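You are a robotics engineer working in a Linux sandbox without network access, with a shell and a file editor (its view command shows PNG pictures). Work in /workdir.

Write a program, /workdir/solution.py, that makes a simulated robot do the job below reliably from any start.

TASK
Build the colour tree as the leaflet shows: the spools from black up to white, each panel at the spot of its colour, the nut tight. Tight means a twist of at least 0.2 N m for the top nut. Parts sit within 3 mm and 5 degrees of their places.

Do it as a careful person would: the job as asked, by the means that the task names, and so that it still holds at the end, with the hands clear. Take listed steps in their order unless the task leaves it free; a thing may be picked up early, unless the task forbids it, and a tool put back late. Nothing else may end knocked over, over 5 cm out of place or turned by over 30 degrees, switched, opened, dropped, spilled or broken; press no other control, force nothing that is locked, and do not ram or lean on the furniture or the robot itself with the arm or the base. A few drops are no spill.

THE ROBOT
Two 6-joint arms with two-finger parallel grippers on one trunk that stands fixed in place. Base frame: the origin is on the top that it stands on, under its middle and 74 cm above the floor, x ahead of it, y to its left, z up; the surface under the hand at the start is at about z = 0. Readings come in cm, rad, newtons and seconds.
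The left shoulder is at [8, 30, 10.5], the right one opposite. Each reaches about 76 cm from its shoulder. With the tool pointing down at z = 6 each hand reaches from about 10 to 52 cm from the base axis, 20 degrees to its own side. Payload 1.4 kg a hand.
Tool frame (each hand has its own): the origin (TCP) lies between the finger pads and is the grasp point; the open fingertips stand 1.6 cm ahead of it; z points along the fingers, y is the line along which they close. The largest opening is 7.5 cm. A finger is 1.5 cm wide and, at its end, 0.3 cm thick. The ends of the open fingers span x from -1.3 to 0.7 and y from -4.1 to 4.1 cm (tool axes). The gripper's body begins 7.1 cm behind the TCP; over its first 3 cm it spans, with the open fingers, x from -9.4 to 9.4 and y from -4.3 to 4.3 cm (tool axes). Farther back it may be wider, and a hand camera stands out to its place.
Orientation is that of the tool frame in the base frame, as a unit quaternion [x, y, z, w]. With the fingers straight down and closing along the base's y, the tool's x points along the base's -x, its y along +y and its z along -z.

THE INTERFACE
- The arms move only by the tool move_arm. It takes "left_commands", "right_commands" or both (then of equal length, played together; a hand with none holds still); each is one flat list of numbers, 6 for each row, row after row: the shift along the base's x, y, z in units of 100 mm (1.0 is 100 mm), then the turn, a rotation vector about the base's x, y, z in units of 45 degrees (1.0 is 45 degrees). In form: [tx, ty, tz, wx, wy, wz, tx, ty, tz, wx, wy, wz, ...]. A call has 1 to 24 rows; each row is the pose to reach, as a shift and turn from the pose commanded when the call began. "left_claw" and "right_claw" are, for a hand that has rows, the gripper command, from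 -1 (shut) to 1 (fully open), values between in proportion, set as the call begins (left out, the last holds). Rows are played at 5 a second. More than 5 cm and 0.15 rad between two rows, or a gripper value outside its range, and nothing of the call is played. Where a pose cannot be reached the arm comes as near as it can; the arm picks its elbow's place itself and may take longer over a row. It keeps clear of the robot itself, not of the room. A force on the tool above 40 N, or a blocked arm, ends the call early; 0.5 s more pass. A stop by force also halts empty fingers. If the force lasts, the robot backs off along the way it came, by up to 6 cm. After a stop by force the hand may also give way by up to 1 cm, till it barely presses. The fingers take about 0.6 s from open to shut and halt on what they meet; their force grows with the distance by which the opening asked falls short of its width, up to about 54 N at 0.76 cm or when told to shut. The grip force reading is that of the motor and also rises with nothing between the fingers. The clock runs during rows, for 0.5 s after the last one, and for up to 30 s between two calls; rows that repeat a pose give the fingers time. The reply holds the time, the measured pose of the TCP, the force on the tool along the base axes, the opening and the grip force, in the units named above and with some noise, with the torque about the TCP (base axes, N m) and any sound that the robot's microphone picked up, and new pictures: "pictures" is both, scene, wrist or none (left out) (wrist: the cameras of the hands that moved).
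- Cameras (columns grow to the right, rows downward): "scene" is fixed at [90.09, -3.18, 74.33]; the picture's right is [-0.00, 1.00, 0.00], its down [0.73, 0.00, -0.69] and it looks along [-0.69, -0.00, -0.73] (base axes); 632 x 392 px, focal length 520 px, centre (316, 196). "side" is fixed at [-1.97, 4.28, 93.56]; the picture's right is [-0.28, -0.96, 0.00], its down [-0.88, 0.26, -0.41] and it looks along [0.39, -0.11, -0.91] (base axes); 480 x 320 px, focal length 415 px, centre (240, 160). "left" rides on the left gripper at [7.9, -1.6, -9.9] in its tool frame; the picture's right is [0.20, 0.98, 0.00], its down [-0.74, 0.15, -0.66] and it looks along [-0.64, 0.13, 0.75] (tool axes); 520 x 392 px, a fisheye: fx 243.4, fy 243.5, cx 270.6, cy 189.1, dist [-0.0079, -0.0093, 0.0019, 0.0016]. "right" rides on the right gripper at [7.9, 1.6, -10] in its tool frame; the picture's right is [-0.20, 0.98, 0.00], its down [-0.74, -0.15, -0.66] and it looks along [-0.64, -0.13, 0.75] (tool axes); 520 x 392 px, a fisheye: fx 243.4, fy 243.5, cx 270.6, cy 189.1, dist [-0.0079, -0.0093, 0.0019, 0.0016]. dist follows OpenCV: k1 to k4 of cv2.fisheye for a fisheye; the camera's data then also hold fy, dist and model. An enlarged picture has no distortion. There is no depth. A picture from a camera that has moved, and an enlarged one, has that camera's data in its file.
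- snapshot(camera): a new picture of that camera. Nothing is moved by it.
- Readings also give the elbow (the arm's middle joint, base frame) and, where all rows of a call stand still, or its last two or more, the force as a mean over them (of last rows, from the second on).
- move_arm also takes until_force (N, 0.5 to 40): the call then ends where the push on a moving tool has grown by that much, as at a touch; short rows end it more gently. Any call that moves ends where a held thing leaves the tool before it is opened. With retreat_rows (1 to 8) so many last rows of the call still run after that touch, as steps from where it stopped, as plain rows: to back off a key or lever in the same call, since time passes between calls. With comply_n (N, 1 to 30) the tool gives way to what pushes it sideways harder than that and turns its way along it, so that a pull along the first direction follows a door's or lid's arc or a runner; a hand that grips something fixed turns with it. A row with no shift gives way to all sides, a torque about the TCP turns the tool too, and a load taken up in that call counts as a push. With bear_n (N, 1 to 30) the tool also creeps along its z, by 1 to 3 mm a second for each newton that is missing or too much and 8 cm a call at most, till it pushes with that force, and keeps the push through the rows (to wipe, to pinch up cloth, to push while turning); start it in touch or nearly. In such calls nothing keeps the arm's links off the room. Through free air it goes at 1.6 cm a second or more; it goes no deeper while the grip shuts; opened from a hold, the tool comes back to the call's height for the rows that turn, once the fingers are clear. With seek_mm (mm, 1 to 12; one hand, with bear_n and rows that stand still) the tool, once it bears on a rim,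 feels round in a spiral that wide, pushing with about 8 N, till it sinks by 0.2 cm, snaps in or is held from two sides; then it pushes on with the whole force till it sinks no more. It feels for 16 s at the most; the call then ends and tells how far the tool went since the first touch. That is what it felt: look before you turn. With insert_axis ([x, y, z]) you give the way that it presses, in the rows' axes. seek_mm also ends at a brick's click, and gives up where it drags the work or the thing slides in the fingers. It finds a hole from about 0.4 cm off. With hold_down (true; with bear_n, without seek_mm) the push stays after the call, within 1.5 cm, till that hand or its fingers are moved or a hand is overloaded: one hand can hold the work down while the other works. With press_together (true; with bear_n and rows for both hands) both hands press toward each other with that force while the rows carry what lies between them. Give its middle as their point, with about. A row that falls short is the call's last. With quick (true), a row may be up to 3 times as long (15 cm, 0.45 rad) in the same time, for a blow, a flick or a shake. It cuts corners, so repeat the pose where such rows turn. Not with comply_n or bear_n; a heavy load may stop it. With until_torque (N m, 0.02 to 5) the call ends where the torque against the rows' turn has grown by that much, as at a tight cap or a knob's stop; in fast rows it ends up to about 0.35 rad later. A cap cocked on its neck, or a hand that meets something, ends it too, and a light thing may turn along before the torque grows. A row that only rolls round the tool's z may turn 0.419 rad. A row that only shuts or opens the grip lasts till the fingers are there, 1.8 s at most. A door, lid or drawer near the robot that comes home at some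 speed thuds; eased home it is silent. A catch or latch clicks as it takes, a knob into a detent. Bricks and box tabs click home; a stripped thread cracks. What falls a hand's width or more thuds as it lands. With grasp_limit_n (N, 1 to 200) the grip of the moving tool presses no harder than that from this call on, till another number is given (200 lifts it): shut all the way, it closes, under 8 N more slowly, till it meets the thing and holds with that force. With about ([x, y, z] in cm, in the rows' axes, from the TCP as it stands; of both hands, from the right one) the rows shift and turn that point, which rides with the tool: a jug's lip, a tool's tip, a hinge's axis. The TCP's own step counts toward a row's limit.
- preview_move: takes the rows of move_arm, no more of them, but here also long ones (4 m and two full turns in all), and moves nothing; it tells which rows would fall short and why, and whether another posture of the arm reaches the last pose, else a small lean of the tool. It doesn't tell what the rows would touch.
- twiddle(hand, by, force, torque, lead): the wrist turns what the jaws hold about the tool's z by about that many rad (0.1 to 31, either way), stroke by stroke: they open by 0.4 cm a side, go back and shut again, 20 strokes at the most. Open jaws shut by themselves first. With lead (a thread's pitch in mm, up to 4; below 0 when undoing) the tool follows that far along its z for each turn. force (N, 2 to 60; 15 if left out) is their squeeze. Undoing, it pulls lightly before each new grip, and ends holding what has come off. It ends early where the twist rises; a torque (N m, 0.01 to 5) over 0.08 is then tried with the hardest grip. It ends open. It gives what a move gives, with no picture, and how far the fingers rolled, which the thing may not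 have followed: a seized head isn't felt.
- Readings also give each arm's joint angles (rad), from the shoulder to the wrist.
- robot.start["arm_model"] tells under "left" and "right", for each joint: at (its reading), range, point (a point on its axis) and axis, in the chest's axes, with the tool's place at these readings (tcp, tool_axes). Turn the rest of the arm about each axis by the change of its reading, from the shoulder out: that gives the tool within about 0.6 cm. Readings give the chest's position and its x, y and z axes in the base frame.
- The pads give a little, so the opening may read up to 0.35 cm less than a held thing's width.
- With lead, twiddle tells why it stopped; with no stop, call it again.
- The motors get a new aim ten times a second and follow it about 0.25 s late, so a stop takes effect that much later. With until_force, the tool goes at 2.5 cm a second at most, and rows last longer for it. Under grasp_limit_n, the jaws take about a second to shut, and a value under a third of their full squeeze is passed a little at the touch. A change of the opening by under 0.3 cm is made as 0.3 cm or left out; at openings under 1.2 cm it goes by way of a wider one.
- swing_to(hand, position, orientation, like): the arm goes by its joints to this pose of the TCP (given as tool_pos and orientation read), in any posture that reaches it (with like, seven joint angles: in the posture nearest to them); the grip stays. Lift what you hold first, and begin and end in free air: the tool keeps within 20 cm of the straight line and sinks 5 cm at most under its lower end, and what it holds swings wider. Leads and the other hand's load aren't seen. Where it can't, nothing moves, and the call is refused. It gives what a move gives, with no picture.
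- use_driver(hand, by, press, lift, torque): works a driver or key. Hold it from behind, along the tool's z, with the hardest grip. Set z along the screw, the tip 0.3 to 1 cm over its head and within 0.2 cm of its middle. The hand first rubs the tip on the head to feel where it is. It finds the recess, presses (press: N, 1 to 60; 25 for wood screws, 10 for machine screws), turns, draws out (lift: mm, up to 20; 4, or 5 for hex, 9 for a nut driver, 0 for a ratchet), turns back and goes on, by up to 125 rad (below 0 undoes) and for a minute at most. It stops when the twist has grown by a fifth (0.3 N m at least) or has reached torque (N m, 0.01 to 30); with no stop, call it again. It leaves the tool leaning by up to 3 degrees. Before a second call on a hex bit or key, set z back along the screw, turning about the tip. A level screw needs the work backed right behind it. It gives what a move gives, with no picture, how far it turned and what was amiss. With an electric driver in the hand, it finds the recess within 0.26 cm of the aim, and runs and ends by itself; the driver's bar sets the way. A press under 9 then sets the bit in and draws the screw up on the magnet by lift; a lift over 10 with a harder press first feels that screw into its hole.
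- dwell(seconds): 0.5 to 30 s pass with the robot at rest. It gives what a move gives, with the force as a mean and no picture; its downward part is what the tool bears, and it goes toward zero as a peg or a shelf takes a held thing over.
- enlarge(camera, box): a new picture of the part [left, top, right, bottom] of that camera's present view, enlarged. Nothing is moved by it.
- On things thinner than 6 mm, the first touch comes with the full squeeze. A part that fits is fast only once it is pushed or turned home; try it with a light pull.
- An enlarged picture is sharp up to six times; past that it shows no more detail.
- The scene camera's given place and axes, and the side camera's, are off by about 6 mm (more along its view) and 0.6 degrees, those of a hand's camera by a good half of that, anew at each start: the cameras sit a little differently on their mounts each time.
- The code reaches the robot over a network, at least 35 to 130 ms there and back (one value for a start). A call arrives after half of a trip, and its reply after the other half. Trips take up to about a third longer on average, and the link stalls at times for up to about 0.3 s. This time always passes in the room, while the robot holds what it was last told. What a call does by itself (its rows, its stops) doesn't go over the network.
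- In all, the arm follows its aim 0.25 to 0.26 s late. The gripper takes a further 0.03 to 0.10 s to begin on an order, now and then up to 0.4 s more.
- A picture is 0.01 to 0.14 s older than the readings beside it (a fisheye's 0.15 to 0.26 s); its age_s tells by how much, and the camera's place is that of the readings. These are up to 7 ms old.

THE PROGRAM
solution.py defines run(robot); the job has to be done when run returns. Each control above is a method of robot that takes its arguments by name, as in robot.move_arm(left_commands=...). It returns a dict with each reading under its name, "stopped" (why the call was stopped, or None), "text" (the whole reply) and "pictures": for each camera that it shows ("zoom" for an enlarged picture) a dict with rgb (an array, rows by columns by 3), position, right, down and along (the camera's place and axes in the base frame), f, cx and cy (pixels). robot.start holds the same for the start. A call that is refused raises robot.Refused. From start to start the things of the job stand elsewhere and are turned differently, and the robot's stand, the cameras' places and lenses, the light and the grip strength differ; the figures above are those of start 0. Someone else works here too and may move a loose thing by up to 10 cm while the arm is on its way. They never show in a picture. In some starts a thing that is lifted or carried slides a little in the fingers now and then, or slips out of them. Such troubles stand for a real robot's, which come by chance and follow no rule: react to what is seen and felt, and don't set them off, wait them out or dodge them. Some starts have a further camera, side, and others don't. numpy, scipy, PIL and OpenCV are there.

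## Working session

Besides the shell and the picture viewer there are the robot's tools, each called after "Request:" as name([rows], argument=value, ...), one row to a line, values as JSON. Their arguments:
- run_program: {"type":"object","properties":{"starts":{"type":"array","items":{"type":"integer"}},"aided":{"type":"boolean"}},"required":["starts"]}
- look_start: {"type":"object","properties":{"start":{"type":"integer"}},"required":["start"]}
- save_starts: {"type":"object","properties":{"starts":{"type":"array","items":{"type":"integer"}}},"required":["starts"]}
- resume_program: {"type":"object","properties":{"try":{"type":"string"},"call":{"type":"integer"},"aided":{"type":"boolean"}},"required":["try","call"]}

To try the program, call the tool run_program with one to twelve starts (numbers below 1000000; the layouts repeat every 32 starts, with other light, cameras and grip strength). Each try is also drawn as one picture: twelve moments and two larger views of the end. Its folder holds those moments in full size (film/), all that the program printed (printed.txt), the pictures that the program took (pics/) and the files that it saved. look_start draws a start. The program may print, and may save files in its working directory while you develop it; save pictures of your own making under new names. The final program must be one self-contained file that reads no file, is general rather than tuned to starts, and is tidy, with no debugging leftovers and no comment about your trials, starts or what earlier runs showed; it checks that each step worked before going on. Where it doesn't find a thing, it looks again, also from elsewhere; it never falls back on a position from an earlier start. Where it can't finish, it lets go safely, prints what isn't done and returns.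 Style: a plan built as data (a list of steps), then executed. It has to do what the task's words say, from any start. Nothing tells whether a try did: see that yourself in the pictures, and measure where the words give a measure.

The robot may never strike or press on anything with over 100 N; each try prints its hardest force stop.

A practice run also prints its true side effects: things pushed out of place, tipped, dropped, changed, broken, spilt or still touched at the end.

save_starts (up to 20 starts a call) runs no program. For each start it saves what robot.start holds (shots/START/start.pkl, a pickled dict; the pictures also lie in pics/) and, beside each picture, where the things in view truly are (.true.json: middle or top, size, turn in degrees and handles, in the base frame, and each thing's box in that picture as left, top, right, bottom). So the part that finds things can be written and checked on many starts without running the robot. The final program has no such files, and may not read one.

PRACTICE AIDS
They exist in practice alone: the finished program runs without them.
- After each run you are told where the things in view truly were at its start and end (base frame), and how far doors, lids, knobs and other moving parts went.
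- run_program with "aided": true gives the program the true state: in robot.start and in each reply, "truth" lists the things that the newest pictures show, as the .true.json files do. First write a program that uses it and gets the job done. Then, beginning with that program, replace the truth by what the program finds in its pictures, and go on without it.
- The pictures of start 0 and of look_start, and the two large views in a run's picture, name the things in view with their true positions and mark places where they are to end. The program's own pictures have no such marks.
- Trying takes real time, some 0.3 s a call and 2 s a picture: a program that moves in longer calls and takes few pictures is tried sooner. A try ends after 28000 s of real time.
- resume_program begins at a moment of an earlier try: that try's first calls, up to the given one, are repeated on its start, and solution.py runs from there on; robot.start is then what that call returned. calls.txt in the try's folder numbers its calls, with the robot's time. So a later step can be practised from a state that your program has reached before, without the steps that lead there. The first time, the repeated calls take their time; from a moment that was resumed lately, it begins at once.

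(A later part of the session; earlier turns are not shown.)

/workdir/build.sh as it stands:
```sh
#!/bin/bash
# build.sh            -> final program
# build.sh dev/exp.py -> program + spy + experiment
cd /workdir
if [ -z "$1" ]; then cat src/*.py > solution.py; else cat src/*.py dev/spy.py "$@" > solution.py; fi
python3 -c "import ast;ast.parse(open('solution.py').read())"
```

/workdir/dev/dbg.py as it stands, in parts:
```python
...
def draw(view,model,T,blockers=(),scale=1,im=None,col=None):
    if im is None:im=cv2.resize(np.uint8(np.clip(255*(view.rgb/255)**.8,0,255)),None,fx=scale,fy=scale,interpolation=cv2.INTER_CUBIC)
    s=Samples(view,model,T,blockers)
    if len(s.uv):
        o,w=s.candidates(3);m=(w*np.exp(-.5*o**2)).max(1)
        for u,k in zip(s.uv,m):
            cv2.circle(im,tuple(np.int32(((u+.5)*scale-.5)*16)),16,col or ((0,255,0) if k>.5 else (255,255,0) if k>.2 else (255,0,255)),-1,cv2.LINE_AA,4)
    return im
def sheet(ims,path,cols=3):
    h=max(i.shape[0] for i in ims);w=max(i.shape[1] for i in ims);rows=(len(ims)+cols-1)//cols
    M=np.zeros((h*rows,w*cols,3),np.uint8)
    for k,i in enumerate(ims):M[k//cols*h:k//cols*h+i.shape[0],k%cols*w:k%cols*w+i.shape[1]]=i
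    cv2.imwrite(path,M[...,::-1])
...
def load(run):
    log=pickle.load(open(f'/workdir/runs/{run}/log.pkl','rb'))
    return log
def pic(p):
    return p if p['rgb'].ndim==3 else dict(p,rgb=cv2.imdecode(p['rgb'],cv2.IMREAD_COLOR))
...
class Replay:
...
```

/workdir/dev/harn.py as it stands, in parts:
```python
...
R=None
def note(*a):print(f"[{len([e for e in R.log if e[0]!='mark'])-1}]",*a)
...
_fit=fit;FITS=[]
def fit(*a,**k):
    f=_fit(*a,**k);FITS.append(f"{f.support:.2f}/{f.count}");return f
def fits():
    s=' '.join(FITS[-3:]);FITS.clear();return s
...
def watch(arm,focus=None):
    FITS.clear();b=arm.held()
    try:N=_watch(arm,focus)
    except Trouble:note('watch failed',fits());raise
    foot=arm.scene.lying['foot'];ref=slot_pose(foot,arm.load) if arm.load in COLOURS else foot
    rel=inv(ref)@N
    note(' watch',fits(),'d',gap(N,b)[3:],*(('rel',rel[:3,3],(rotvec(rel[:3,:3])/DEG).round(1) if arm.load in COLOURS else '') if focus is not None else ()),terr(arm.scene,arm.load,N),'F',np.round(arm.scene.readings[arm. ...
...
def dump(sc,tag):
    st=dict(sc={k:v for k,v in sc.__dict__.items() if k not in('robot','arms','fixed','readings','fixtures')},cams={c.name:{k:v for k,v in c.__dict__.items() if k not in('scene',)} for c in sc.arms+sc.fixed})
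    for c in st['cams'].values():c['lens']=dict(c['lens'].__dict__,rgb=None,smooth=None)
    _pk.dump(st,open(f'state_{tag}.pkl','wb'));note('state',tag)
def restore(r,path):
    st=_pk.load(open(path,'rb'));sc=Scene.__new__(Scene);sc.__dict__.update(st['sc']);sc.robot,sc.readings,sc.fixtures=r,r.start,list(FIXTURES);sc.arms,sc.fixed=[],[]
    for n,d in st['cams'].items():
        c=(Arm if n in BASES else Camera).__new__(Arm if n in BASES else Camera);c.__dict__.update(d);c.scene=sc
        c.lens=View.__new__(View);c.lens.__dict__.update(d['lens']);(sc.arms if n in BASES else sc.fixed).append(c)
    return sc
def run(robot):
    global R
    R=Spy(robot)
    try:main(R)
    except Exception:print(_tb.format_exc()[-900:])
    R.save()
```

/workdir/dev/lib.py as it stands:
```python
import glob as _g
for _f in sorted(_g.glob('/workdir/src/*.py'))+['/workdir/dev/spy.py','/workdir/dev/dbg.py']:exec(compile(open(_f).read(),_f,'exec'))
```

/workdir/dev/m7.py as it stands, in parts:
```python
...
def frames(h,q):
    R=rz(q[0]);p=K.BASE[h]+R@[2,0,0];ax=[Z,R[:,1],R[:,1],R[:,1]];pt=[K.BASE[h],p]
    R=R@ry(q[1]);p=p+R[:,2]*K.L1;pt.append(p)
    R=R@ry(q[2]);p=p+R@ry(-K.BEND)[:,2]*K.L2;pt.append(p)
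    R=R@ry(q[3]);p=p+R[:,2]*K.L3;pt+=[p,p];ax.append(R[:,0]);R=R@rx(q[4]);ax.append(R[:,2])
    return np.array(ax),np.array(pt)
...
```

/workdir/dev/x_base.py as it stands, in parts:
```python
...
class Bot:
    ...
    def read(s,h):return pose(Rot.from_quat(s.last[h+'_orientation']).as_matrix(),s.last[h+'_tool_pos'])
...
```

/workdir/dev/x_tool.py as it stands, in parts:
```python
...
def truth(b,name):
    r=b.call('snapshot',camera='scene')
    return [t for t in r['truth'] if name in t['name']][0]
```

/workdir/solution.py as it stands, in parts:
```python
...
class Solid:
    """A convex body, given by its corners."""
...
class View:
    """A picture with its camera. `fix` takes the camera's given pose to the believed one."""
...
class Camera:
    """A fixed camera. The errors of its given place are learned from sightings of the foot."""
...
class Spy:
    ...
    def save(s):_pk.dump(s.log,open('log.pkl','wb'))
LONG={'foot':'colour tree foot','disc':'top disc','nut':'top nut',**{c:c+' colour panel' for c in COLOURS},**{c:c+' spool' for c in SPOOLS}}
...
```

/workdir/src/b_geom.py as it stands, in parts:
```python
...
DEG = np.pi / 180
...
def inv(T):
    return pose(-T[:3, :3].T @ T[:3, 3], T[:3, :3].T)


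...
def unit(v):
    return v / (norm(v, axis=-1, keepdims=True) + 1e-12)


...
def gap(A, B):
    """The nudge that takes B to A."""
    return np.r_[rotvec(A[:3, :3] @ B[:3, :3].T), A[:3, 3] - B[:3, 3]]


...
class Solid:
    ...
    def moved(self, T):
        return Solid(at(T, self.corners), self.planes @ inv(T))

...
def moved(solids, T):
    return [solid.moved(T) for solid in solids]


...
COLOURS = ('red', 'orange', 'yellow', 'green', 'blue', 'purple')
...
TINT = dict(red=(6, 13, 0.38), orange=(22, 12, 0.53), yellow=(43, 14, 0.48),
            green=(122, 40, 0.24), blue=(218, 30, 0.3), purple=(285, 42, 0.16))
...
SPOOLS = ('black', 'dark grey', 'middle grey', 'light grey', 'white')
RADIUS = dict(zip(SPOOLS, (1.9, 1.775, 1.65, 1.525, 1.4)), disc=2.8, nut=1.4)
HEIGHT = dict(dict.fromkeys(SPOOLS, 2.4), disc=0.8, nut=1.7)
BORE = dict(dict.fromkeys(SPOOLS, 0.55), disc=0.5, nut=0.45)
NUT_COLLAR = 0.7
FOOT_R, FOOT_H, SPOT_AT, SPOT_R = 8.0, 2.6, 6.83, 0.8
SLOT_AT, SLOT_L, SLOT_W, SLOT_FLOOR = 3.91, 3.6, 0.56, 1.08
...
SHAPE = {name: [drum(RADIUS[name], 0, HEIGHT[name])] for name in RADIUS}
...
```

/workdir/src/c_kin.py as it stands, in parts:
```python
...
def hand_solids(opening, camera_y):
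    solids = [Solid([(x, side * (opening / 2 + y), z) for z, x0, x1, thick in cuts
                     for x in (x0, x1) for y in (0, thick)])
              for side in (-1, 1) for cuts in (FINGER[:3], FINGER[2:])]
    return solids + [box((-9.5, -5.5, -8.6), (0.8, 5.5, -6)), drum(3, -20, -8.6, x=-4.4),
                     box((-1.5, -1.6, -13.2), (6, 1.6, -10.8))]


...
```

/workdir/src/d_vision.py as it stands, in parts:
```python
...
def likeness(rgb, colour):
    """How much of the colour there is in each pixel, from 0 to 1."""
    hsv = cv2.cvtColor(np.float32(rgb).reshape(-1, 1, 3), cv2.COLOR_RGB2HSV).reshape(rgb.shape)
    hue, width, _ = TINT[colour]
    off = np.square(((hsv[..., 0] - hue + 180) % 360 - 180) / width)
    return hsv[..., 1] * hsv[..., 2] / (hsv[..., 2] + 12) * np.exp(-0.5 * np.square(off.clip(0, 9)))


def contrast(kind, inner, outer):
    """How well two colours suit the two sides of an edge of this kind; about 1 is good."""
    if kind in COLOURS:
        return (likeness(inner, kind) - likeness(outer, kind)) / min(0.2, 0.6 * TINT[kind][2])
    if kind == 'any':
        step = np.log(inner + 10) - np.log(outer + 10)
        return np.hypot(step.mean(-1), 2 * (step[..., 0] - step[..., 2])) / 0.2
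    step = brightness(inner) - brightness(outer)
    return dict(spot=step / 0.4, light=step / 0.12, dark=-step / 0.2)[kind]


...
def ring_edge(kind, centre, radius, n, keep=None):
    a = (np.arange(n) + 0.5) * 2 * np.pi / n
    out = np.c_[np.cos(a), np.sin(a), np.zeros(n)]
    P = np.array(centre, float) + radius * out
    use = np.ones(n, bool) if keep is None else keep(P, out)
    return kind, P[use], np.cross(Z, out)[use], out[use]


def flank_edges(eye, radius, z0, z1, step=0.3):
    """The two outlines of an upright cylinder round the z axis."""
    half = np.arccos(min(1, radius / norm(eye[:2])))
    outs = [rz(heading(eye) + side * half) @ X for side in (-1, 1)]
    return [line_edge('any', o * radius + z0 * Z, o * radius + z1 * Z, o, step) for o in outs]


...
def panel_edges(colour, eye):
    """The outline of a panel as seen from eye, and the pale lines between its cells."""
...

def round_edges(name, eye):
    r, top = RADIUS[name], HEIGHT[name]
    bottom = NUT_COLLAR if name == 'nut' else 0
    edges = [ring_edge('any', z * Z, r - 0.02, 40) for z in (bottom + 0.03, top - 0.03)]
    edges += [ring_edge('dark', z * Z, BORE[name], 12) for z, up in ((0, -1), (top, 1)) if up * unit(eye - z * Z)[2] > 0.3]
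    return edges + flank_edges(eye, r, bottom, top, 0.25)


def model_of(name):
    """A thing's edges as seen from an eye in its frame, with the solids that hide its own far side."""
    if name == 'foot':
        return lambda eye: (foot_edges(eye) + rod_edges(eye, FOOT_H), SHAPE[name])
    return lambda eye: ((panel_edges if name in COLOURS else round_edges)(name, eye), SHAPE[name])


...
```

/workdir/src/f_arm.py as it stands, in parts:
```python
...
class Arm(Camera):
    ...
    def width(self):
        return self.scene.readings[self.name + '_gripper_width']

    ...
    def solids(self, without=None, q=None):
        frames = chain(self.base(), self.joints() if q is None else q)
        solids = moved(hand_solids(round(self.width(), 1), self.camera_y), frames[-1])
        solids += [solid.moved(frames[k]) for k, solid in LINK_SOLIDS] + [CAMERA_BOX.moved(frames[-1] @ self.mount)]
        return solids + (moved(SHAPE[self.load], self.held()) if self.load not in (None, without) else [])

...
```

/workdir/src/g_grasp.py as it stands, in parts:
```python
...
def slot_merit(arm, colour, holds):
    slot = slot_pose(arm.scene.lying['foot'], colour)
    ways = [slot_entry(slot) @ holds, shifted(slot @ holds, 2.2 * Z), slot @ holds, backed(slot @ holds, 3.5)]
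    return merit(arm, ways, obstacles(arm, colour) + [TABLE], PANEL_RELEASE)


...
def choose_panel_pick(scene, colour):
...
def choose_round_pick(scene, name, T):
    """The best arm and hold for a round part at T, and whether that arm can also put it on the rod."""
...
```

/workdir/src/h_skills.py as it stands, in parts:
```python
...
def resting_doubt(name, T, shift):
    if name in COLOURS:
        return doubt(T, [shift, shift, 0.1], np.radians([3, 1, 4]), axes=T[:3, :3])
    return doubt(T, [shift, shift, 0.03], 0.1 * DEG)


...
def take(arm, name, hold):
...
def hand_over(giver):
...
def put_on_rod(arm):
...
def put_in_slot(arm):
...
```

```bash
cd /workdir; cat > dev/e8.py <<'E'
def main(r):
    sc=restore(r,'/workdir/runs/009_start0/state_dark grey.pkl')
    for n in SPOOLS[2:]:
        arm,h,direct=choose_round_pick(sc,n,sc.lying[n]);note(n,arm.name,direct)
        take(arm,n,h);put_on_rod(arm);dump(sc,n)
    for n in ('yellow','orange'):
        arm,h=choose_panel_pick(sc,n);note(n,arm.name)
        take(arm,n,h);note('width',arm.width());watch(arm)
        while slot_merit(arm,n,inv(arm.grip))<0:
            arm=hand_over(arm);note('handed',arm.width());watch(arm)
        dump(sc,n+'_held')
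        put_in_slot(arm);dump(sc,n)
E
./build.sh dev/harn.py dev/e8.py
```

```text
(no output)
```

Request:
resume_program(try="009_start0", call=120, aided=true)

```text
start 0: the program ran to its end; ended at 388 s after 224 calls; force stops 0; side effects: ct yellow is still touched; picture: runs/010_start0/film.png
truly, at the start (base frame, cm): colour tree foot middle [40.0, -3.3, 8.2], turned 161.0 degrees; black spool middle [8.1, -11.7, 1.2], turned -48.0 degrees; dark grey spool middle [21.2, 2.6, 1.2], turned 59.0 degrees; middle grey spool middle [30.2, -26.7, 1.2], turned -100.0 degrees; light grey spool middle [15.1, -3.5, 1.2], turned 4.0 degrees; white spool middle [16.7, 9.6, 1.2], turned -3.0 degrees; red colour panel middle [43.7, -25.5, 7.4], turned 11.0 degrees; orange colour panel middle [44.5, 19.7, 7.4], turned -33.0 degrees; yellow colour panel middle [44.9, -31.6, 7.4], turned 11.0 degrees; green colour panel middle [42.5, -19.5, 7.4], turned 11.0 degrees; blue colour panel middle [41.1, 14.5, 7.4], turned -33.0 degrees; purple colour panel middle [47.9, 25.1, 7.3], turned -33.0 degrees; top disc middle [25.2, 18.5, 0.4], turned -100.0 degrees; top nut middle [27.9, -36.2, 0.9], turned -19.0 degrees; slotted stand middle [43.3, 20.2, 1.1], turned -33.0 degrees; slotted stand middle [42.5, -26.0, 1.1], turned 11.0 degrees
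truly, at the end (base frame, cm): colour tree foot middle [40.0, -3.3, 8.2], turned 161.0 degrees; black spool middle [40.0, -3.3, 3.8], turned 17.0 degrees; dark grey spool middle [40.1, -3.3, 6.2], turned 41.0 degrees; middle grey spool middle [40.0, -3.3, 8.6], turned -115.0 degrees; light grey spool middle [40.0, -3.3, 11.0], turned 89.0 degrees; white spool middle [40.0, -3.3, 13.4], turned -55.0 degrees; red colour panel middle [43.7, -25.5, 7.4], turned 11.0 degrees; orange colour panel middle [44.5, 19.7, 7.4], turned -33.0 degrees; yellow colour panel middle [30.2, 2.5, 34.5], turned 133.0 degrees; green colour panel middle [42.5, -19.4, 7.4], turned 11.0 degrees; blue colour panel middle [41.1, 14.5, 7.4], turned -33.0 degrees; purple colour panel middle [47.9, 25.1, 7.3], turned -33.0 degrees; top disc middle [25.2, 18.5, 0.4], turned -100.0 degrees; top nut middle [27.9, -36.2, 0.9], turned -19.0 degrees; slotted stand middle [43.3, 20.2, 1.1], turned -33.0 degrees; leaflet middle [64.9, -8.3, 13.3], turned -89.0 degrees
82 d [-0.02  0.03  0.12] rel [-0.   -0.06 16.89]  err[ 0.12 -0.15 -0.11] tilt 0.1/3 F [-4.  3. -2.]
[116]  watch 0.61/186 0.90/388 d [-0.35  0.41  0.41] rel [ 0.68 -0.42 16.48]  err[-0.18  0.17  0.18] tilt 2.8/3 F [-2.  2. 12.]
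[121]  watch 0.60/166 0.87/382 d [ 0.14 -0.02 -0.15] rel [ 0.34 -0.27 17.02]  err[-0.12  0.13  0.12] tilt 1.6/3 F [-2.  3. -3.]
[130]  watch 0.59/214 0.89/377 d [ 0.22 -0.34 -0.31] rel [-0.07  0.16 16.34]  err[ 0.11 -0.14 -0.06] tilt 1.7/2 F [ 2. -3.  2.]
[139]  watch 0.61/156 0.90/383 d [0.12 0.03 0.06] rel [-0.09 -0.08 16.79]  err[ 0.12 -0.16 -0.11] tilt 0.6/4 F [-2.  2. -2.]
[148]  watch 0.58/200 0.90/380 d [-0.01  0.03 -0.02] rel [-0.    0.03 16.77]  err[ 0.18 -0.22 -0.13] tilt 0.8/3 F [-2.  1. -2.]
[153]  watch 0.61/205 0.90/389 d [-0.05 -0.02  0.06] rel [-0.16  0.11 15.91]  err[ 0.1  -0.14 -0.09] tilt 0.7/3 F [ 2. -2.  2.]
[158] state light grey
[158] white right True
[163] locate right white 0.62/182 moved [ 0.33  0.5  -0.19] err[ 0.33  0.51 -0.19] tilt 0.3/0
[175]  watch 0.66/136 0.86/335 d [-0.55 -0.05  0.29] rel [ 0.52 -0.02 18.4 ]  err[-0.16 -0.01  0.  ] tilt 1.1/1 F [-2. -3. -2.]
[181]  watch 0.65/172 0.84/303 d [-0.    0.03 -0.08] rel [-0.02 -0.   16.68]  err[-0.08  0.01 -0.02] tilt 0.5/2 F [2. 2. 2.]
[186]  watch 0.54/227 0.89/322 d [-0.25 -0.02  0.22] rel [ 0.3   0.22 15.93]  err[-0.45 -0.03  0.23] tilt 4.7/2 F [2. 2. 2.]
[190] state white
[190] yellow right
[194] locate right yellow 0.53/240 moved [-0.47 -0.21 -0.11] err[-0.48 -0.02 -0.12] tilt 1.6/2 yaw -0.1
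[201] width 0.42
[203]  watch 0.67/192 d [ 0.2   0.09 -0.01] err[-0.43 -0.05 -0.1 ] tilt 1.7/1 yaw -0.0 F [-3. -0. -2.]
[205]  watch 0.66/190 d [0.03 0.02 0.03] err[-0.39  0.07 -0.07] tilt 1.6/1 yaw 0.0 F [-3. -0. -2.]
[209]  watch 0.76/190 d [-0.08  0.04  0.17] err[-0.06 -0.17 -0.08] tilt 73.5/71 yaw 2.7 F [1. 0. 1.]
[213] locate left yellow 0.45/202 moved [ 0.13  0.21 -0.06] err[ 0.02  0.17 -0.  ] tilt 71.9/71 yaw 0.5
[222] handed 0.42
[224] watch failed 0.39/182
Traceback (most recent call last):
  File "solution.py", line 1443, in run
    try:main(R)
        ~~~~^^^
  File "solution.py", line 1455, in main
    arm=hand_over(arm);note('handed',arm.width());watch(arm)
                                                  ~~~~~^^^^^
  File "solution.py", line 1404, in watch
    try:N=_watch(arm,focus)
          ~~~~~~^^^^^^^^^^^
  File "solution.py", line 1235, in watch
    raise Trouble('it is not seen in the hand')
<run_path>.Trouble: it is not seen in the hand
```

```bash
cd /workdir; cat runs/010_start0/printed.txt | head -30; ls runs/010_start0/pics | tail -12
```

```text
[0] middle grey left True
[6] locate left middle grey 0.68/184 moved [ 0.02  0.27 -0.06] err[ 0.02  0.27 -0.06] tilt 0.1/0
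[20]  watch 0.55/160 0.80/331 d [-0.15  0.12  0.01] rel [ 0.01  0.03 17.83]  err[-0.02  0.16  0.13] tilt 0.7/0 F [ 1. -1.  1.]
[29]  watch 0.60/187 0.88/300 d [-0.22 -0.01  0.14] rel [ 0.26  0.1  16.78]  err[-0.17  0.35  0.18] tilt 2.5/0 F [ 3. -3.  2.]
[38]  watch 0.64/192 0.89/340 d [ 0.11  0.08 -0.  ] rel [ 0.01 -0.19 16.53]  err[-0.14  0.37  0.23] tilt 0.9/3 F [ 3. -3.  1.]
[43]  watch 0.64/185 0.87/326 d [0.1  0.05 0.02] rel [-0.06 -0.08 16.76]  err[-0.11  0.34  0.26] tilt 0.6/3 F [-2.  2. -2.]
[52]  watch 0.61/198 0.88/343 d [-0.05  0.01 -0.03] rel [ 0.21 -0.08 16.42]  err[-0.17  0.33  0.22] tilt 0.6/3 F [ 4. -3.  2.]
[62]  watch 0.71/188 0.89/379 d [ 0.08 -0.18 -0.05] rel [ 0.12 -0.08 15.  ]  err[-0.07  0.17  0.1 ] tilt 2.5/4 F [1. 0. 0.]
[68] state middle grey
[68] light grey left True
[72] locate left light grey 0.62/184 moved [ 0.16  0.31 -0.08] err[ 0.16  0.31 -0.08] tilt 0.0/0
[82]  watch 0.62/170 0.89/342 d [-0.01 -0.05  0.17] rel [-0.09  0.05 18.48]  err[-0.09  0.1   0.17] tilt 4.4/0 F [-3.  2. -2.]
[87]  watch 0.59/180 0.82/382 d [ 0.2  -0.2  -0.27] rel [-0.25  0.09 16.57]  err[ 0.13 -0.18 -0.13] tilt 1.4/5 F [-2.  3. -3.]
[95]  watch 0.64/161 0.89/375 d [-0.02 -0.11 -0.07] rel [-0.02  0.14 16.79]  err[ 0.16 -0.23 -0.11] tilt 0.5/3 F [ 1. -1.  1.]
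[102]  watch 0.62/161 0.88/376 d [-0.07 -0.09 -0.05] rel [ 0.02  0.12 16.7 ]  err[ 0.14 -0.2  -0.1 ] tilt 0.4/3 F [-0. -0. -1.]
[111]  watch 0.60/191 0.90/382 d [-0.02  0.03  0.12] rel [-0.   -0.06 16.89]  err[ 0.12 -0.15 -0.11] tilt 0.1/3 F [-4.  3. -2.]
[116]  watch 0.61/186 0.90/388 d [-0.35  0.41  0.41] rel [ 0.68 -0.42 16.48]  err[-0.18  0.17  0.18] tilt 2.8/3 F [-2.  2. 12.]
[121]  watch 0.60/166 0.87/382 d [ 0.14 -0.02 -0.15] rel [ 0.34 -0.27 17.02]  err[-0.12  0.13  0.12] tilt 1.6/3 F [-2.  3. -3.]
[130]  watch 0.59/214 0.89/377 d [ 0.22 -0.34 -0.31] rel [-0.07  0.16 16.34]  err[ 0.11 -0.14 -0.06] tilt 1.7/2 F [ 2. -3.  2.]
[139]  watch 0.61/156 0.90/383 d [0.12 0.03 0.06] rel [-0.09 -0.08 16.79]  err[ 0.12 -0.16 -0.11] tilt 0.6/4 F [-2.  2. -2.]
[148]  watch 0.58/200 0.90/380 d [-0.01  0.03 -0.02] rel [-0.    0.03 16.77]  err[ 0.18 -0.22 -0.13] tilt 0.8/3 F [-2.  1. -2.]
[153]  watch 0.61/205 0.90/389 d [-0.05 -0.02  0.06] rel [-0.16  0.11 15.91]  err[ 0.1  -0.14 -0.09] tilt 0.7/3 F [ 2. -2.  2.]
[158] state light grey
[158] white right True
[163] locate right white 0.62/182 moved [ 0.33  0.5  -0.19] err[ 0.33  0.51 -0.19] tilt 0.3/0
[175]  watch 0.66/136 0.86/335 d [-0.55 -0.05  0.29] rel [ 0.52 -0.02 18.4 ]  err[-0.16 -0.01  0.  ] tilt 1.1/1 F [-2. -3. -2.]
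[181]  watch 0.65/172 0.84/303 d [-0.    0.03 -0.08] rel [-0.02 -0.   16.68]  err[-0.08  0.01 -0.02] tilt 0.5/2 F [2. 2. 2.]
[186]  watch 0.54/227 0.89/322 d [-0.25 -0.02  0.22] rel [ 0.3   0.22 15.93]  err[-0.45 -0.03  0.23] tilt 4.7/2 F [2. 2. 2.]
[190] state white
[190] yellow right
366_right.json
366_right.png
367_zoom.json
367_zoom.png
370_left.json
370_left.png
371_zoom.json
371_zoom.png
382_left.json
382_left.png
383_zoom.json
383_zoom.png
```

View /workdir/runs/010_start0/film.png

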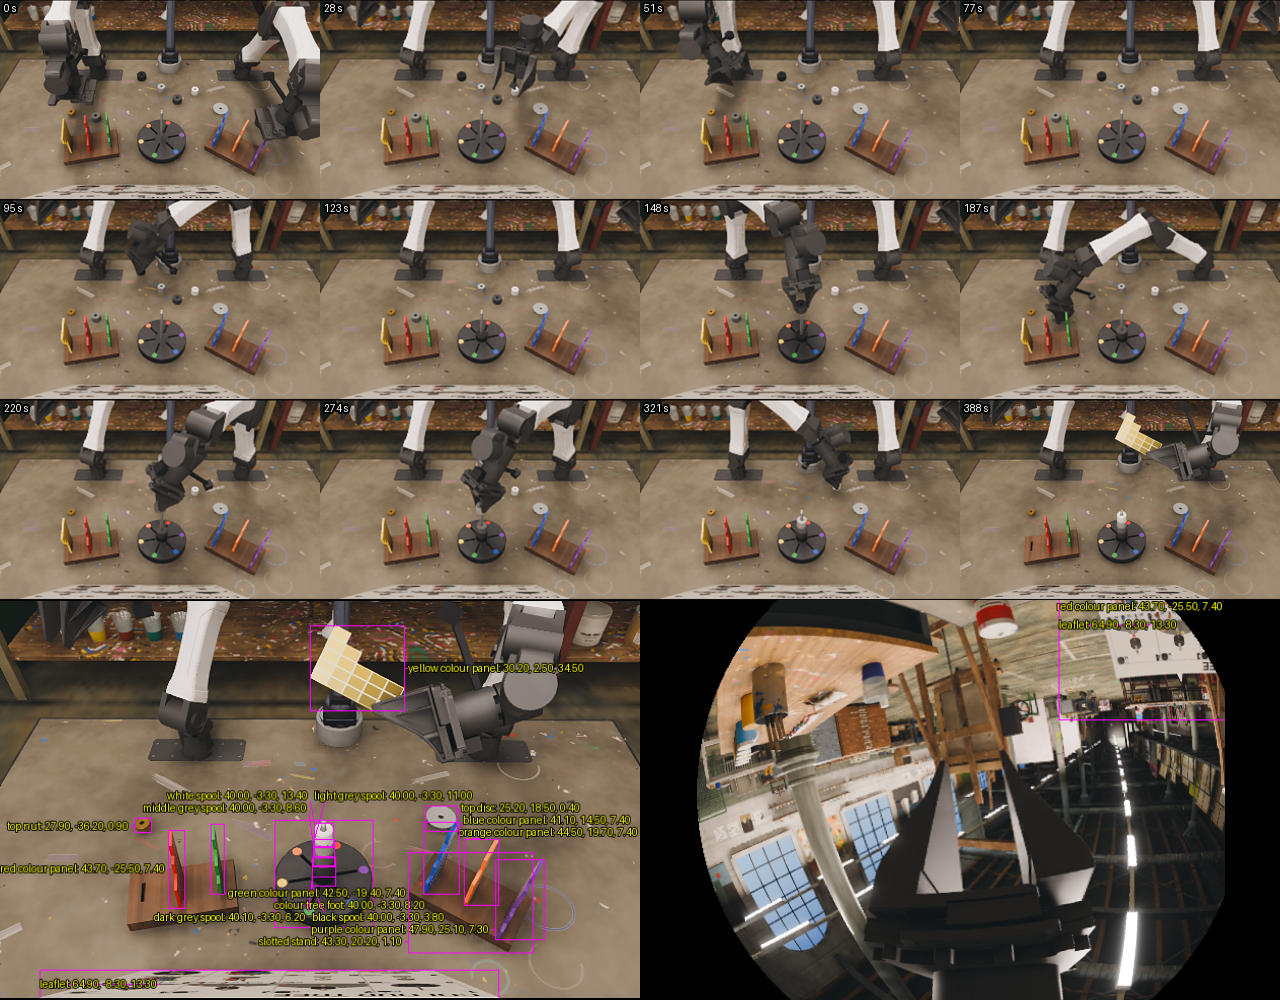

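```bash
cd /workdir; export OMP_NUM_THREADS=1 OPENBLAS_NUM_THREADS=1; python3 - <<'E'
p='dev/harn.py';s=open(p).read()
s=s.replace('''def fit(*a,**k):
    f=_fit(*a,**k);FITS.append(f"{f.support:.2f}/{f.count}");return f
''','''RECS=[]
_model_of=model_of
def model_of(name,*a):
    m=_model_of(name,*a);m.name=name;return m
_picture=Camera.picture
def _pic(self,frame=None):
    v=_picture(self,frame);v.tag=len(R.log)-1;return v
Camera.picture=_pic
def fit(views,model,prior,cov,blockers=(),**k):
    f=_fit(views,model,prior,cov,blockers,**k);FITS.append(f"{f.support:.2f}/{f.count}")
    n=getattr(model,'name',None)
    RECS.append(dict(views=[(v.tag,v.T.copy()) for v in views],name=n,prior=prior,cov=cov,blockers=[(np.float32(b.corners),np.float32(b.planes)) for b in blockers],T=f.T,support=f.support,truth=R.truth.get(LONG.get(n)),call=len(R.log)-1))
    return f
''').replace("    R.save()\n","    finally:R.save();_pk.dump(RECS,open('fits.pkl','wb'))\n")
open(p,'w').write(s)
E
cat >> dev/dbg.py <<'E'
class Recs:
    def __init__(s,d):
        d=d if d[0]=='/' else '/workdir/runs/'+d
        s.log=pickle.load(open(d+'/log.pkl','rb'));s.r=pickle.load(open(d+'/fits.pkl','rb'))
    def views(s,rec):
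        out=[]
        for tag,T in rec['views']:
            v=View(pic(list(s.log[tag][2]['pictures'].values())[0]));v.T=T.copy();out.append(v)
        return out
    def blockers(s,rec):return [Solid(np.float64(c),np.float64(p)) for c,p in rec['blockers']]
    def show(s,rec,k=-1,T=None,scale=1):
        return draw(s.views(rec)[k],model_of(rec['name']),rec['T'] if T is None else T,s.blockers(rec),scale)
E
cat > dev/replay.py <<'E'
# python3 dev/replay.py RUN : runs solution.py against a logged run, in /tmp/rp
import sys,os
exec(open('/workdir/solution.py').read());exec(open('/workdir/dev/dbg.py').read())
os.makedirs('/tmp/rp',exist_ok=True);os.chdir('/tmp/rp')
try:run(Replay(sys.argv[1],int(sys.argv[2]) if len(sys.argv)>2 else None))
except Replay.Done as e:print(e)
E
./build.sh dev/harn.py dev/e8.py; time python3 dev/replay.py 010_start0 | tail -3; python3 - <<'E'
exec(open('dev/lib.py').read())
r=Recs('/tmp/rp')
for i,x in enumerate(r.r):
    if x['name']!='foot':print(i,x['call'],x['name'],end=' | ')
ims=[]
for c in (111,116,186):
    x=[x for x in r.r if x['call']==c and x['name']!='foot'][0];ims.append(r.show(x,1))
x=r.r[-1];ims+=[r.show(x,0),r.show(x,1),r.show(r.r[-2],1)]
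sheet(ims,'/tmp/a.png',3)
E
```

```text
  File "<string>", line 1235, in watch
Trouble: it is not seen in the hand

0 6 middle grey | 1 20 middle grey | 3 29 middle grey | 5 38 middle grey | 7 43 middle grey | 9 52 middle grey | 11 62 middle grey | 13 72 light grey | 14 82 light grey | 16 87 light grey | 18 95 light grey | 20 102 light grey | 22 111 light grey | 24 116 light grey | 26 121 light grey | 28 130 light grey | 30 139 light grey | 32 148 light grey | 34 153 light grey | 36 163 white | 37 175 white | 39 181 white | 41 186 white | 43 194 yellow | 44 203 yellow | 45 205 yellow | 46 209 yellow | 47 213 yellow | 48 224 yellow | 
real	0m13.424s
user	0m12.582s
sys	0m0.303s
```

View /tmp/a.png

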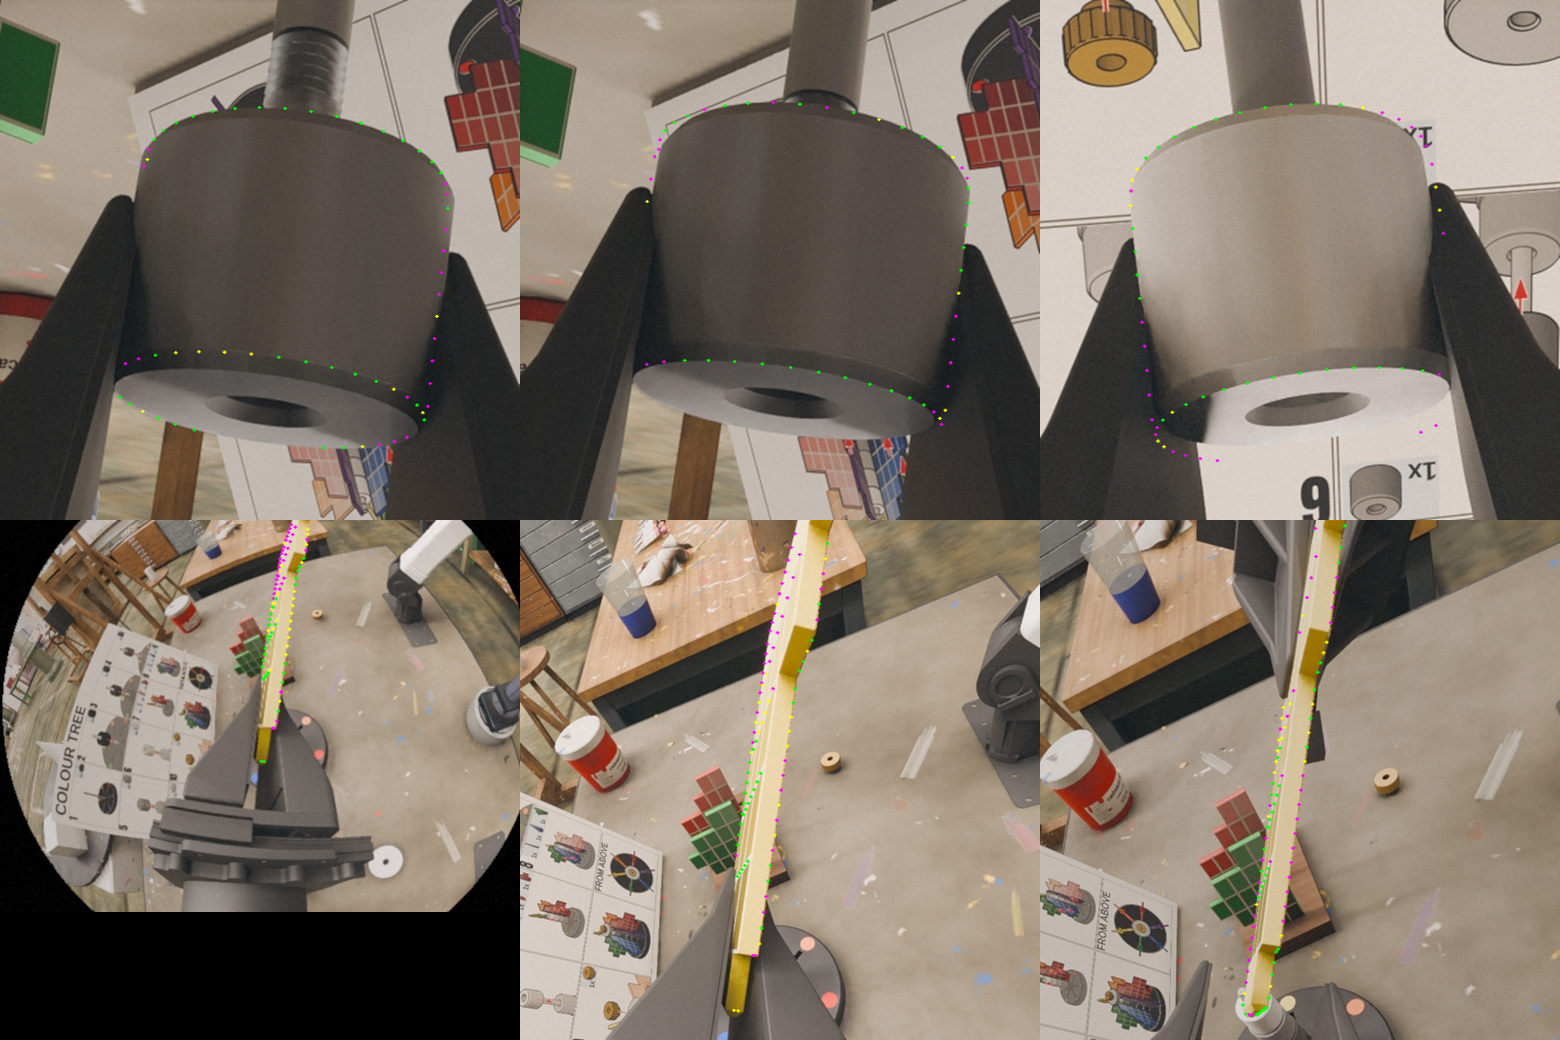

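```bash
cd /workdir; export OMP_NUM_THREADS=1 OPENBLAS_NUM_THREADS=1; python3 - <<'E'
p='src/d_vision.py';s=open(p).read()
a=s.index('def round_edges');b=s.index('def model_of')
s=s[:a]+'''def round_edges(name, eye):
    """The rims of a turned part that face the eye, and its flanks."""
    profile = np.array(PROFILE[name])
    normals = np.diff(profile, axis=0)[:, ::-1] * [1, -1]
    edges = flank_edges(eye, RADIUS[name], *profile[profile[:, 0] == RADIUS[name], 1], 0.3)
    for k, (r, z) in enumerate(profile):
        def seen(P, out):
            way = unit(eye - P)
            return (np.c_[(way * out).sum(1), way[:, 2]] @ unit(normals[max(k - 1, 0):k + 1]).T > 0.03).any(1)
        edges.append(ring_edge('any', z * Z, r, int(12 * r) + 10, seen))
    return edges


'''+s[b:]
s=s.replace('''    return lambda eye: ((panel_edges if name in COLOURS else round_edges)(name, eye), SHAPE[name])''',
'''    if name in COLOURS:
        return lambda eye: (panel_edges(name, eye), SHAPE[name])
    return lambda eye: (round_edges(name, eye), SHAPE[name] if name == 'nut' else [])''')
open(p,'w').write(s)
p='src/b_geom.py';s=open(p).read()
s=s.replace('''BORE = dict(dict.fromkeys(SPOOLS, 0.55), disc=0.5, nut=0.45)
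NUT_COLLAR = 0.7
''','''# The outline (radius, height) of each turned part, from the mouth of its bore below to that above.
PROFILE = {name: [(0.6, 0), (r - 0.1, 0), (r, 0.1), (r, h - 0.1), (r - 0.1, h), (0.6, h)]
           for name, r, h in zip(RADIUS, RADIUS.values(), HEIGHT.values())}
''')
open(p,'w').write(s)
E
cat > dev/m15.py <<'E'
exec(open('dev/lib.py').read())
r=Recs('/tmp/rp')
recs=[x for x in r.r if x['name'] in SPOOLS and len(x['views'])>2]
def prof(c,cz,b,dr=0,dh=0):
    for n in SPOOLS:
        R=RADIUS0[n]+dr;RADIUS[n]=R;h=2.4+dh
        PROFILE[n]=[(b,0),(R-c,0),(R,cz),(R,h-cz),(R-c,h),(b,h)]
RADIUS0=dict(RADIUS)
V=[r.views(x) for x in recs]
for P in [(0.1,0.1,0.6),(0.08,0.08,0.6),(0.12,0.12,0.6),(0.1,0.1,0.55),(0.1,0.1,0.65),(0.1,0.1,.6,.02),(0.1,0.1,.6,-.02)]:
    prof(*P);sup=[];D=[]
    for x,v in zip(recs,V):
        f=fit(v,model_of(x['name']),x['prior'],x['cov'],[]);sup.append(f.support);D.append(np.r_[(inv(v[0].T)@f.T)[:3,3],(inv(v[0].T)@f.T)[1:3,2]/DEG])
    print(P,np.mean(sup).round(3),np.std(D[6:13],0),np.std(D[:5],0))
prof(.1,.1,.6);ims=[]
for k in (10,11,19):
    x=recs[k];f=fit(V[k],model_of(x['name']),x['prior'],x['cov'],[]);ims.append(draw(V[k][1],model_of(x['name']),f.T))
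sheet(ims,'/tmp/a.png')
E
python3 dev/m15.py
```

```text
(0.1, 0.1, 0.6) 0.592 [0.   0.01 0.02 0.04 0.2 ] [0.   0.01 0.01 0.01 0.06]
(0.08, 0.08, 0.6) 0.582 [0.01 0.01 0.02 0.04 0.21] [0.   0.01 0.01 0.01 0.06]
(0.12, 0.12, 0.6) 0.59 [0.01 0.01 0.01 0.04 0.2 ] [0.   0.01 0.01 0.01 0.07]
(0.1, 0.1, 0.55) 0.602 [0.   0.01 0.02 0.04 0.21] [0.   0.01 0.01 0.01 0.05]
(0.1, 0.1, 0.65) 0.548 [0.01 0.01 0.04 0.04 0.23] [0.   0.01 0.01 0.01 0.06]
(0.1, 0.1, 0.6, 0.02) 0.564 [0.01 0.01 0.08 0.11 0.46] [0.   0.01 0.01 0.01 0.06]
(0.1, 0.1, 0.6, -0.02) 0.57 [0.01 0.01 0.01 0.05 0.2 ] [0.01 0.01 0.   0.02 0.06]
```

View /tmp/a.png

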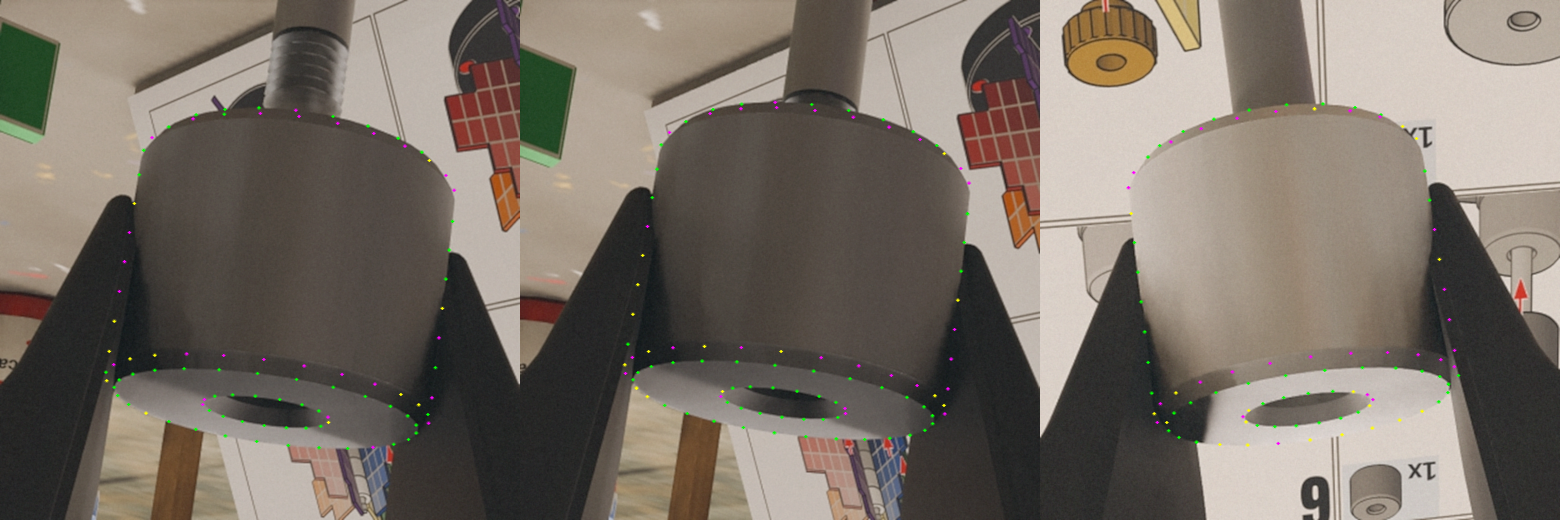

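```bash
cd /workdir; export OMP_NUM_THREADS=1 OPENBLAS_NUM_THREADS=1; sed -i 's/PROFILE = {name: \[(0.6, 0), (r - 0.1, 0), (r, 0.1), (r, h - 0.1), (r - 0.1, h), (0.6, h)\]/PROFILE = {name: [(0.57, 0), (r - 0.1, 0), (r, 0.1), (r, h - 0.1), (r - 0.1, h), (0.57, h)]/' src/b_geom.py
python3 - <<'E'
p='src/d_vision.py';s=open(p).read()
s=s.replace('''    if kind in COLOURS:
        return (likeness(inner, kind) - likeness(outer, kind)) / min(0.2, 0.6 * TINT[kind][2])
''','''    if kind in COLOURS:
        tint = likeness(inner, kind) / min(0.2, 0.6 * TINT[kind][2])
        gain = tint - likeness(outer, kind) / min(0.2, 0.6 * TINT[kind][2])
        return np.maximum(gain, contrast('any', inner, outer).clip(0, 1) * tint.clip(0, 1) * (0.7 + gain).clip(0, 0.7))
''')
open(p,'w').write(s)
p='src/f_arm.py';s=open(p).read()
s=s.replace('''        solids = moved(hand_solids(round(self.width(), 1), self.camera_y), frames[-1])
''','''        opening = self.width() + (0.7 if without and without == self.load else 0)
        solids = moved(hand_solids(round(opening, 1), self.camera_y), frames[-1])
''')
open(p,'w').write(s)
E
cat > dev/m16.py <<'E'
exec(open('dev/lib.py').read())
r=Recs('/tmp/rp')
for x in r.r[43:]:
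    v=r.views(x);f=fit(v,model_of(x['name']),x['prior'],x['cov'],r.blockers(x));print(x['call'],x['support'].round(2),f.support.round(2),gap(f.T,x['T'])[3:],gap(f.T,x['T'])[:3]/DEG,np.sqrt(np.diag(f.cov))[3:])
E
python3 dev/m16.py
cat > dev/e8.py <<'E'
def main(r):
    sc=restore(r,'/workdir/runs/010_start0/state_white.pkl')
    for n in ('yellow','orange'):
        arm,h=choose_panel_pick(sc,n);note(n,arm.name)
        take(arm,n,h);note('width',arm.width());watch(arm)
        while slot_merit(arm,n,inv(arm.grip))<0:
            arm=hand_over(arm);note('handed',arm.width());watch(arm)
        dump(sc,n+'_held')
        put_in_slot(arm);dump(sc,n)
E
./build.sh dev/harn.py dev/e8.py; sed -n '308,312p' runs/010_start0/calls.txt
```

```text
194 0.53 0.58 [-0.03 -0.    0.01] [ 0.02 -0.1  -0.04] [0.27 0.03 0.11]
203 0.67 0.71 [ 0.01  0.   -0.01] [-0.01  0.07  0.03] [0.05 0.01 0.08]
205 0.66 0.71 [ 0.    0.   -0.01] [-0.    0.02  0.  ] [0.05 0.01 0.08]
209 0.76 0.76 [ 0. -0.  0.] [-0. -0. -0.] [0.02 0.1  0.03]
213 0.45 0.59 [-0.01  0.    0.01] [-0.18  0.11 -0.12] [0.05 0.07 0.11]
224 0.39 0.53 [ 0.   -0.01 -0.02] [-0.13  0.1  -0.09] [0.03 0.06 0.09]
308 334.5 s move_arm
309 335.7 s move_arm
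310 337.5 s move_arm
311 341.8 s move_arm
312 346.6 s move_arm
```

Request:
resume_program(try="010_start0", call=310, aided=true)

```text
start 0: the program ran to its end; ended at 422 s after 59 calls; force stops 0; side effects: ct yellow is still touched; picture: runs/011_start0/film.png
truly, at the start (base frame, cm): colour tree foot middle [40.0, -3.3, 8.2], turned 161.0 degrees; black spool middle [8.1, -11.7, 1.2], turned -48.0 degrees; dark grey spool middle [21.2, 2.6, 1.2], turned 59.0 degrees; middle grey spool middle [30.2, -26.7, 1.2], turned -100.0 degrees; light grey spool middle [15.1, -3.5, 1.2], turned 4.0 degrees; white spool middle [16.7, 9.6, 1.2], turned -3.0 degrees; red colour panel middle [43.7, -25.5, 7.4], turned 11.0 degrees; orange colour panel middle [44.5, 19.7, 7.4], turned -33.0 degrees; yellow colour panel middle [44.9, -31.6, 7.4], turned 11.0 degrees; green colour panel middle [42.5, -19.5, 7.4], turned 11.0 degrees; blue colour panel middle [41.1, 14.5, 7.4], turned -33.0 degrees; purple colour panel middle [47.9, 25.1, 7.3], turned -33.0 degrees; top disc middle [25.2, 18.5, 0.4], turned -100.0 degrees; top nut middle [27.9, -36.2, 0.9], turned -19.0 degrees; slotted stand middle [43.3, 20.2, 1.1], turned -33.0 degrees; slotted stand middle [42.5, -26.0, 1.1], turned 11.0 degrees
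truly, at the end (base frame, cm): colour tree foot middle [40.0, -3.3, 8.2], turned 161.0 degrees; black spool middle [40.0, -3.3, 3.8], turned 17.0 degrees; dark grey spool middle [40.1, -3.3, 6.2], turned 41.0 degrees; middle grey spool middle [40.0, -3.3, 8.6], turned -115.0 degrees; light grey spool middle [40.0, -3.3, 11.0], turned 89.0 degrees; white spool middle [40.0, -3.3, 13.4], turned -55.0 degrees; red colour panel middle [43.7, -25.5, 7.4], turned 11.0 degrees; orange colour panel middle [44.5, 19.7, 7.4], turned -33.0 degrees; yellow colour panel middle [41.7, -10.5, 11.0], turned -78.0 degrees; green colour panel middle [42.5, -19.5, 7.4], turned 11.0 degrees; blue colour panel middle [41.1, 14.5, 7.4], turned -33.0 degrees; purple colour panel middle [47.9, 25.1, 7.3], turned -33.0 degrees; top disc middle [25.2, 18.5, 0.4], turned -100.0 degrees; top nut middle [27.9, -36.2, 0.9], turned -19.0 degrees; slotted stand middle [42.5, -26.0, 1.1], turned 11.0 degrees; leaflet middle [64.9, -8.3, 13.3], turned -89.0 degrees
[0] yellow right
[4] locate right yellow 0.58/240 moved [-0.59 -0.24 -0.09] err[-0.6  -0.06 -0.1 ] tilt 1.6/2 yaw -0.2
[10] width 0.42
[12]  watch 0.58/232 d [ 0.42  0.21 -0.09] err[-0.36  0.09 -0.1 ] tilt 1.5/1 yaw 0.2 F [-2. -1. -3.]
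[14]  watch 0.57/236 d [-0.02 -0.02  0.  ] err[-0.27  0.08 -0.1 ] tilt 1.4/1 yaw 0.2 F [-2. -1. -3.]
[18]  watch 0.69/218 d [-0.15  0.04  0.12] err[-0.03 -0.12 -0.11] tilt 73.5/71 yaw 2.9 F [1. 0. 2.]
[22] locate left yellow 0.60/237 moved [ 0.11  0.11 -0.09] err[0.01 0.14 0.05] tilt 71.7/71 yaw 0.4
[30] handed 0.42
[32]  watch 0.58/234 d [ 0.13 -0.09 -0.07] err[0.05 0.11 0.02] tilt 71.1/71 yaw -0.3 F [-2.  0.  0.]
[34]  watch 0.58/233 d [-0.    0.01  0.01] err[0.05 0.12 0.03] tilt 71.1/71 yaw -0.3 F [-2.  0.  0.]
[38]  watch 0.60/223 d [-0.04  0.01  0.03] err[0.17 0.22 0.05] tilt 94.6/95 yaw -1.2 F [ 1.  0. -3.]
[41] locate right yellow 0.63/278 moved [-0.39 -0.13  0.06] err[-0.12  0.04  0.02] tilt 96.0/95 yaw 0.4
[51] handed 0.42
[53]  watch 0.51/146 d [ 0.23 -0.04  0.24] err[0.   0.02 0.16] tilt 96.7/95 yaw -0.2 F [-1. -0. -0.]
[53] state yellow_held
[59] watch failed 0.35/96
Traceback (most recent call last):
  File "solution.py", line 1465, in run
    try:main(R)
        ~~~~^^^
  File "solution.py", line 1476, in main
    put_in_slot(arm);dump(sc,n)
    ~~~~~~~~~~~^^^^^
  File "solution.py", line 1352, in put_in_slot
    steer(arm, shifted(slot, (depth + 0.35) * Z), mouth, 0.05)
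    ~~~~~^^^^^^^^^^^^^^^^^^^^^^^^^^^^^^^^^^^^^^^^^^^^^^^^^^^^^
  File "solution.py", line 1308, in steer
    miss = gap(T, watch(arm, focus))
                  ~~~~~^^^^^^^^^^^^
  File "solution.py", line 1426, in watch
    try:N=_watch(arm,focus)
          ~~~~~~^^^^^^^^^^^
  File "solution.py", line 1246, in watch
    raise Trouble('it is not seen in the hand')
<run_path>.Trouble: it is not seen in the hand
```

```bash
cd /workdir; export OMP_NUM_THREADS=1; python3 - <<'E'
exec(open('dev/lib.py').read())
r=Recs('011_start0');x=r.r[-1]
sheet([r.show(x,k) for k in range(len(x['views']))],'/tmp/a.png',4)
E
```

```text
(no output)
```

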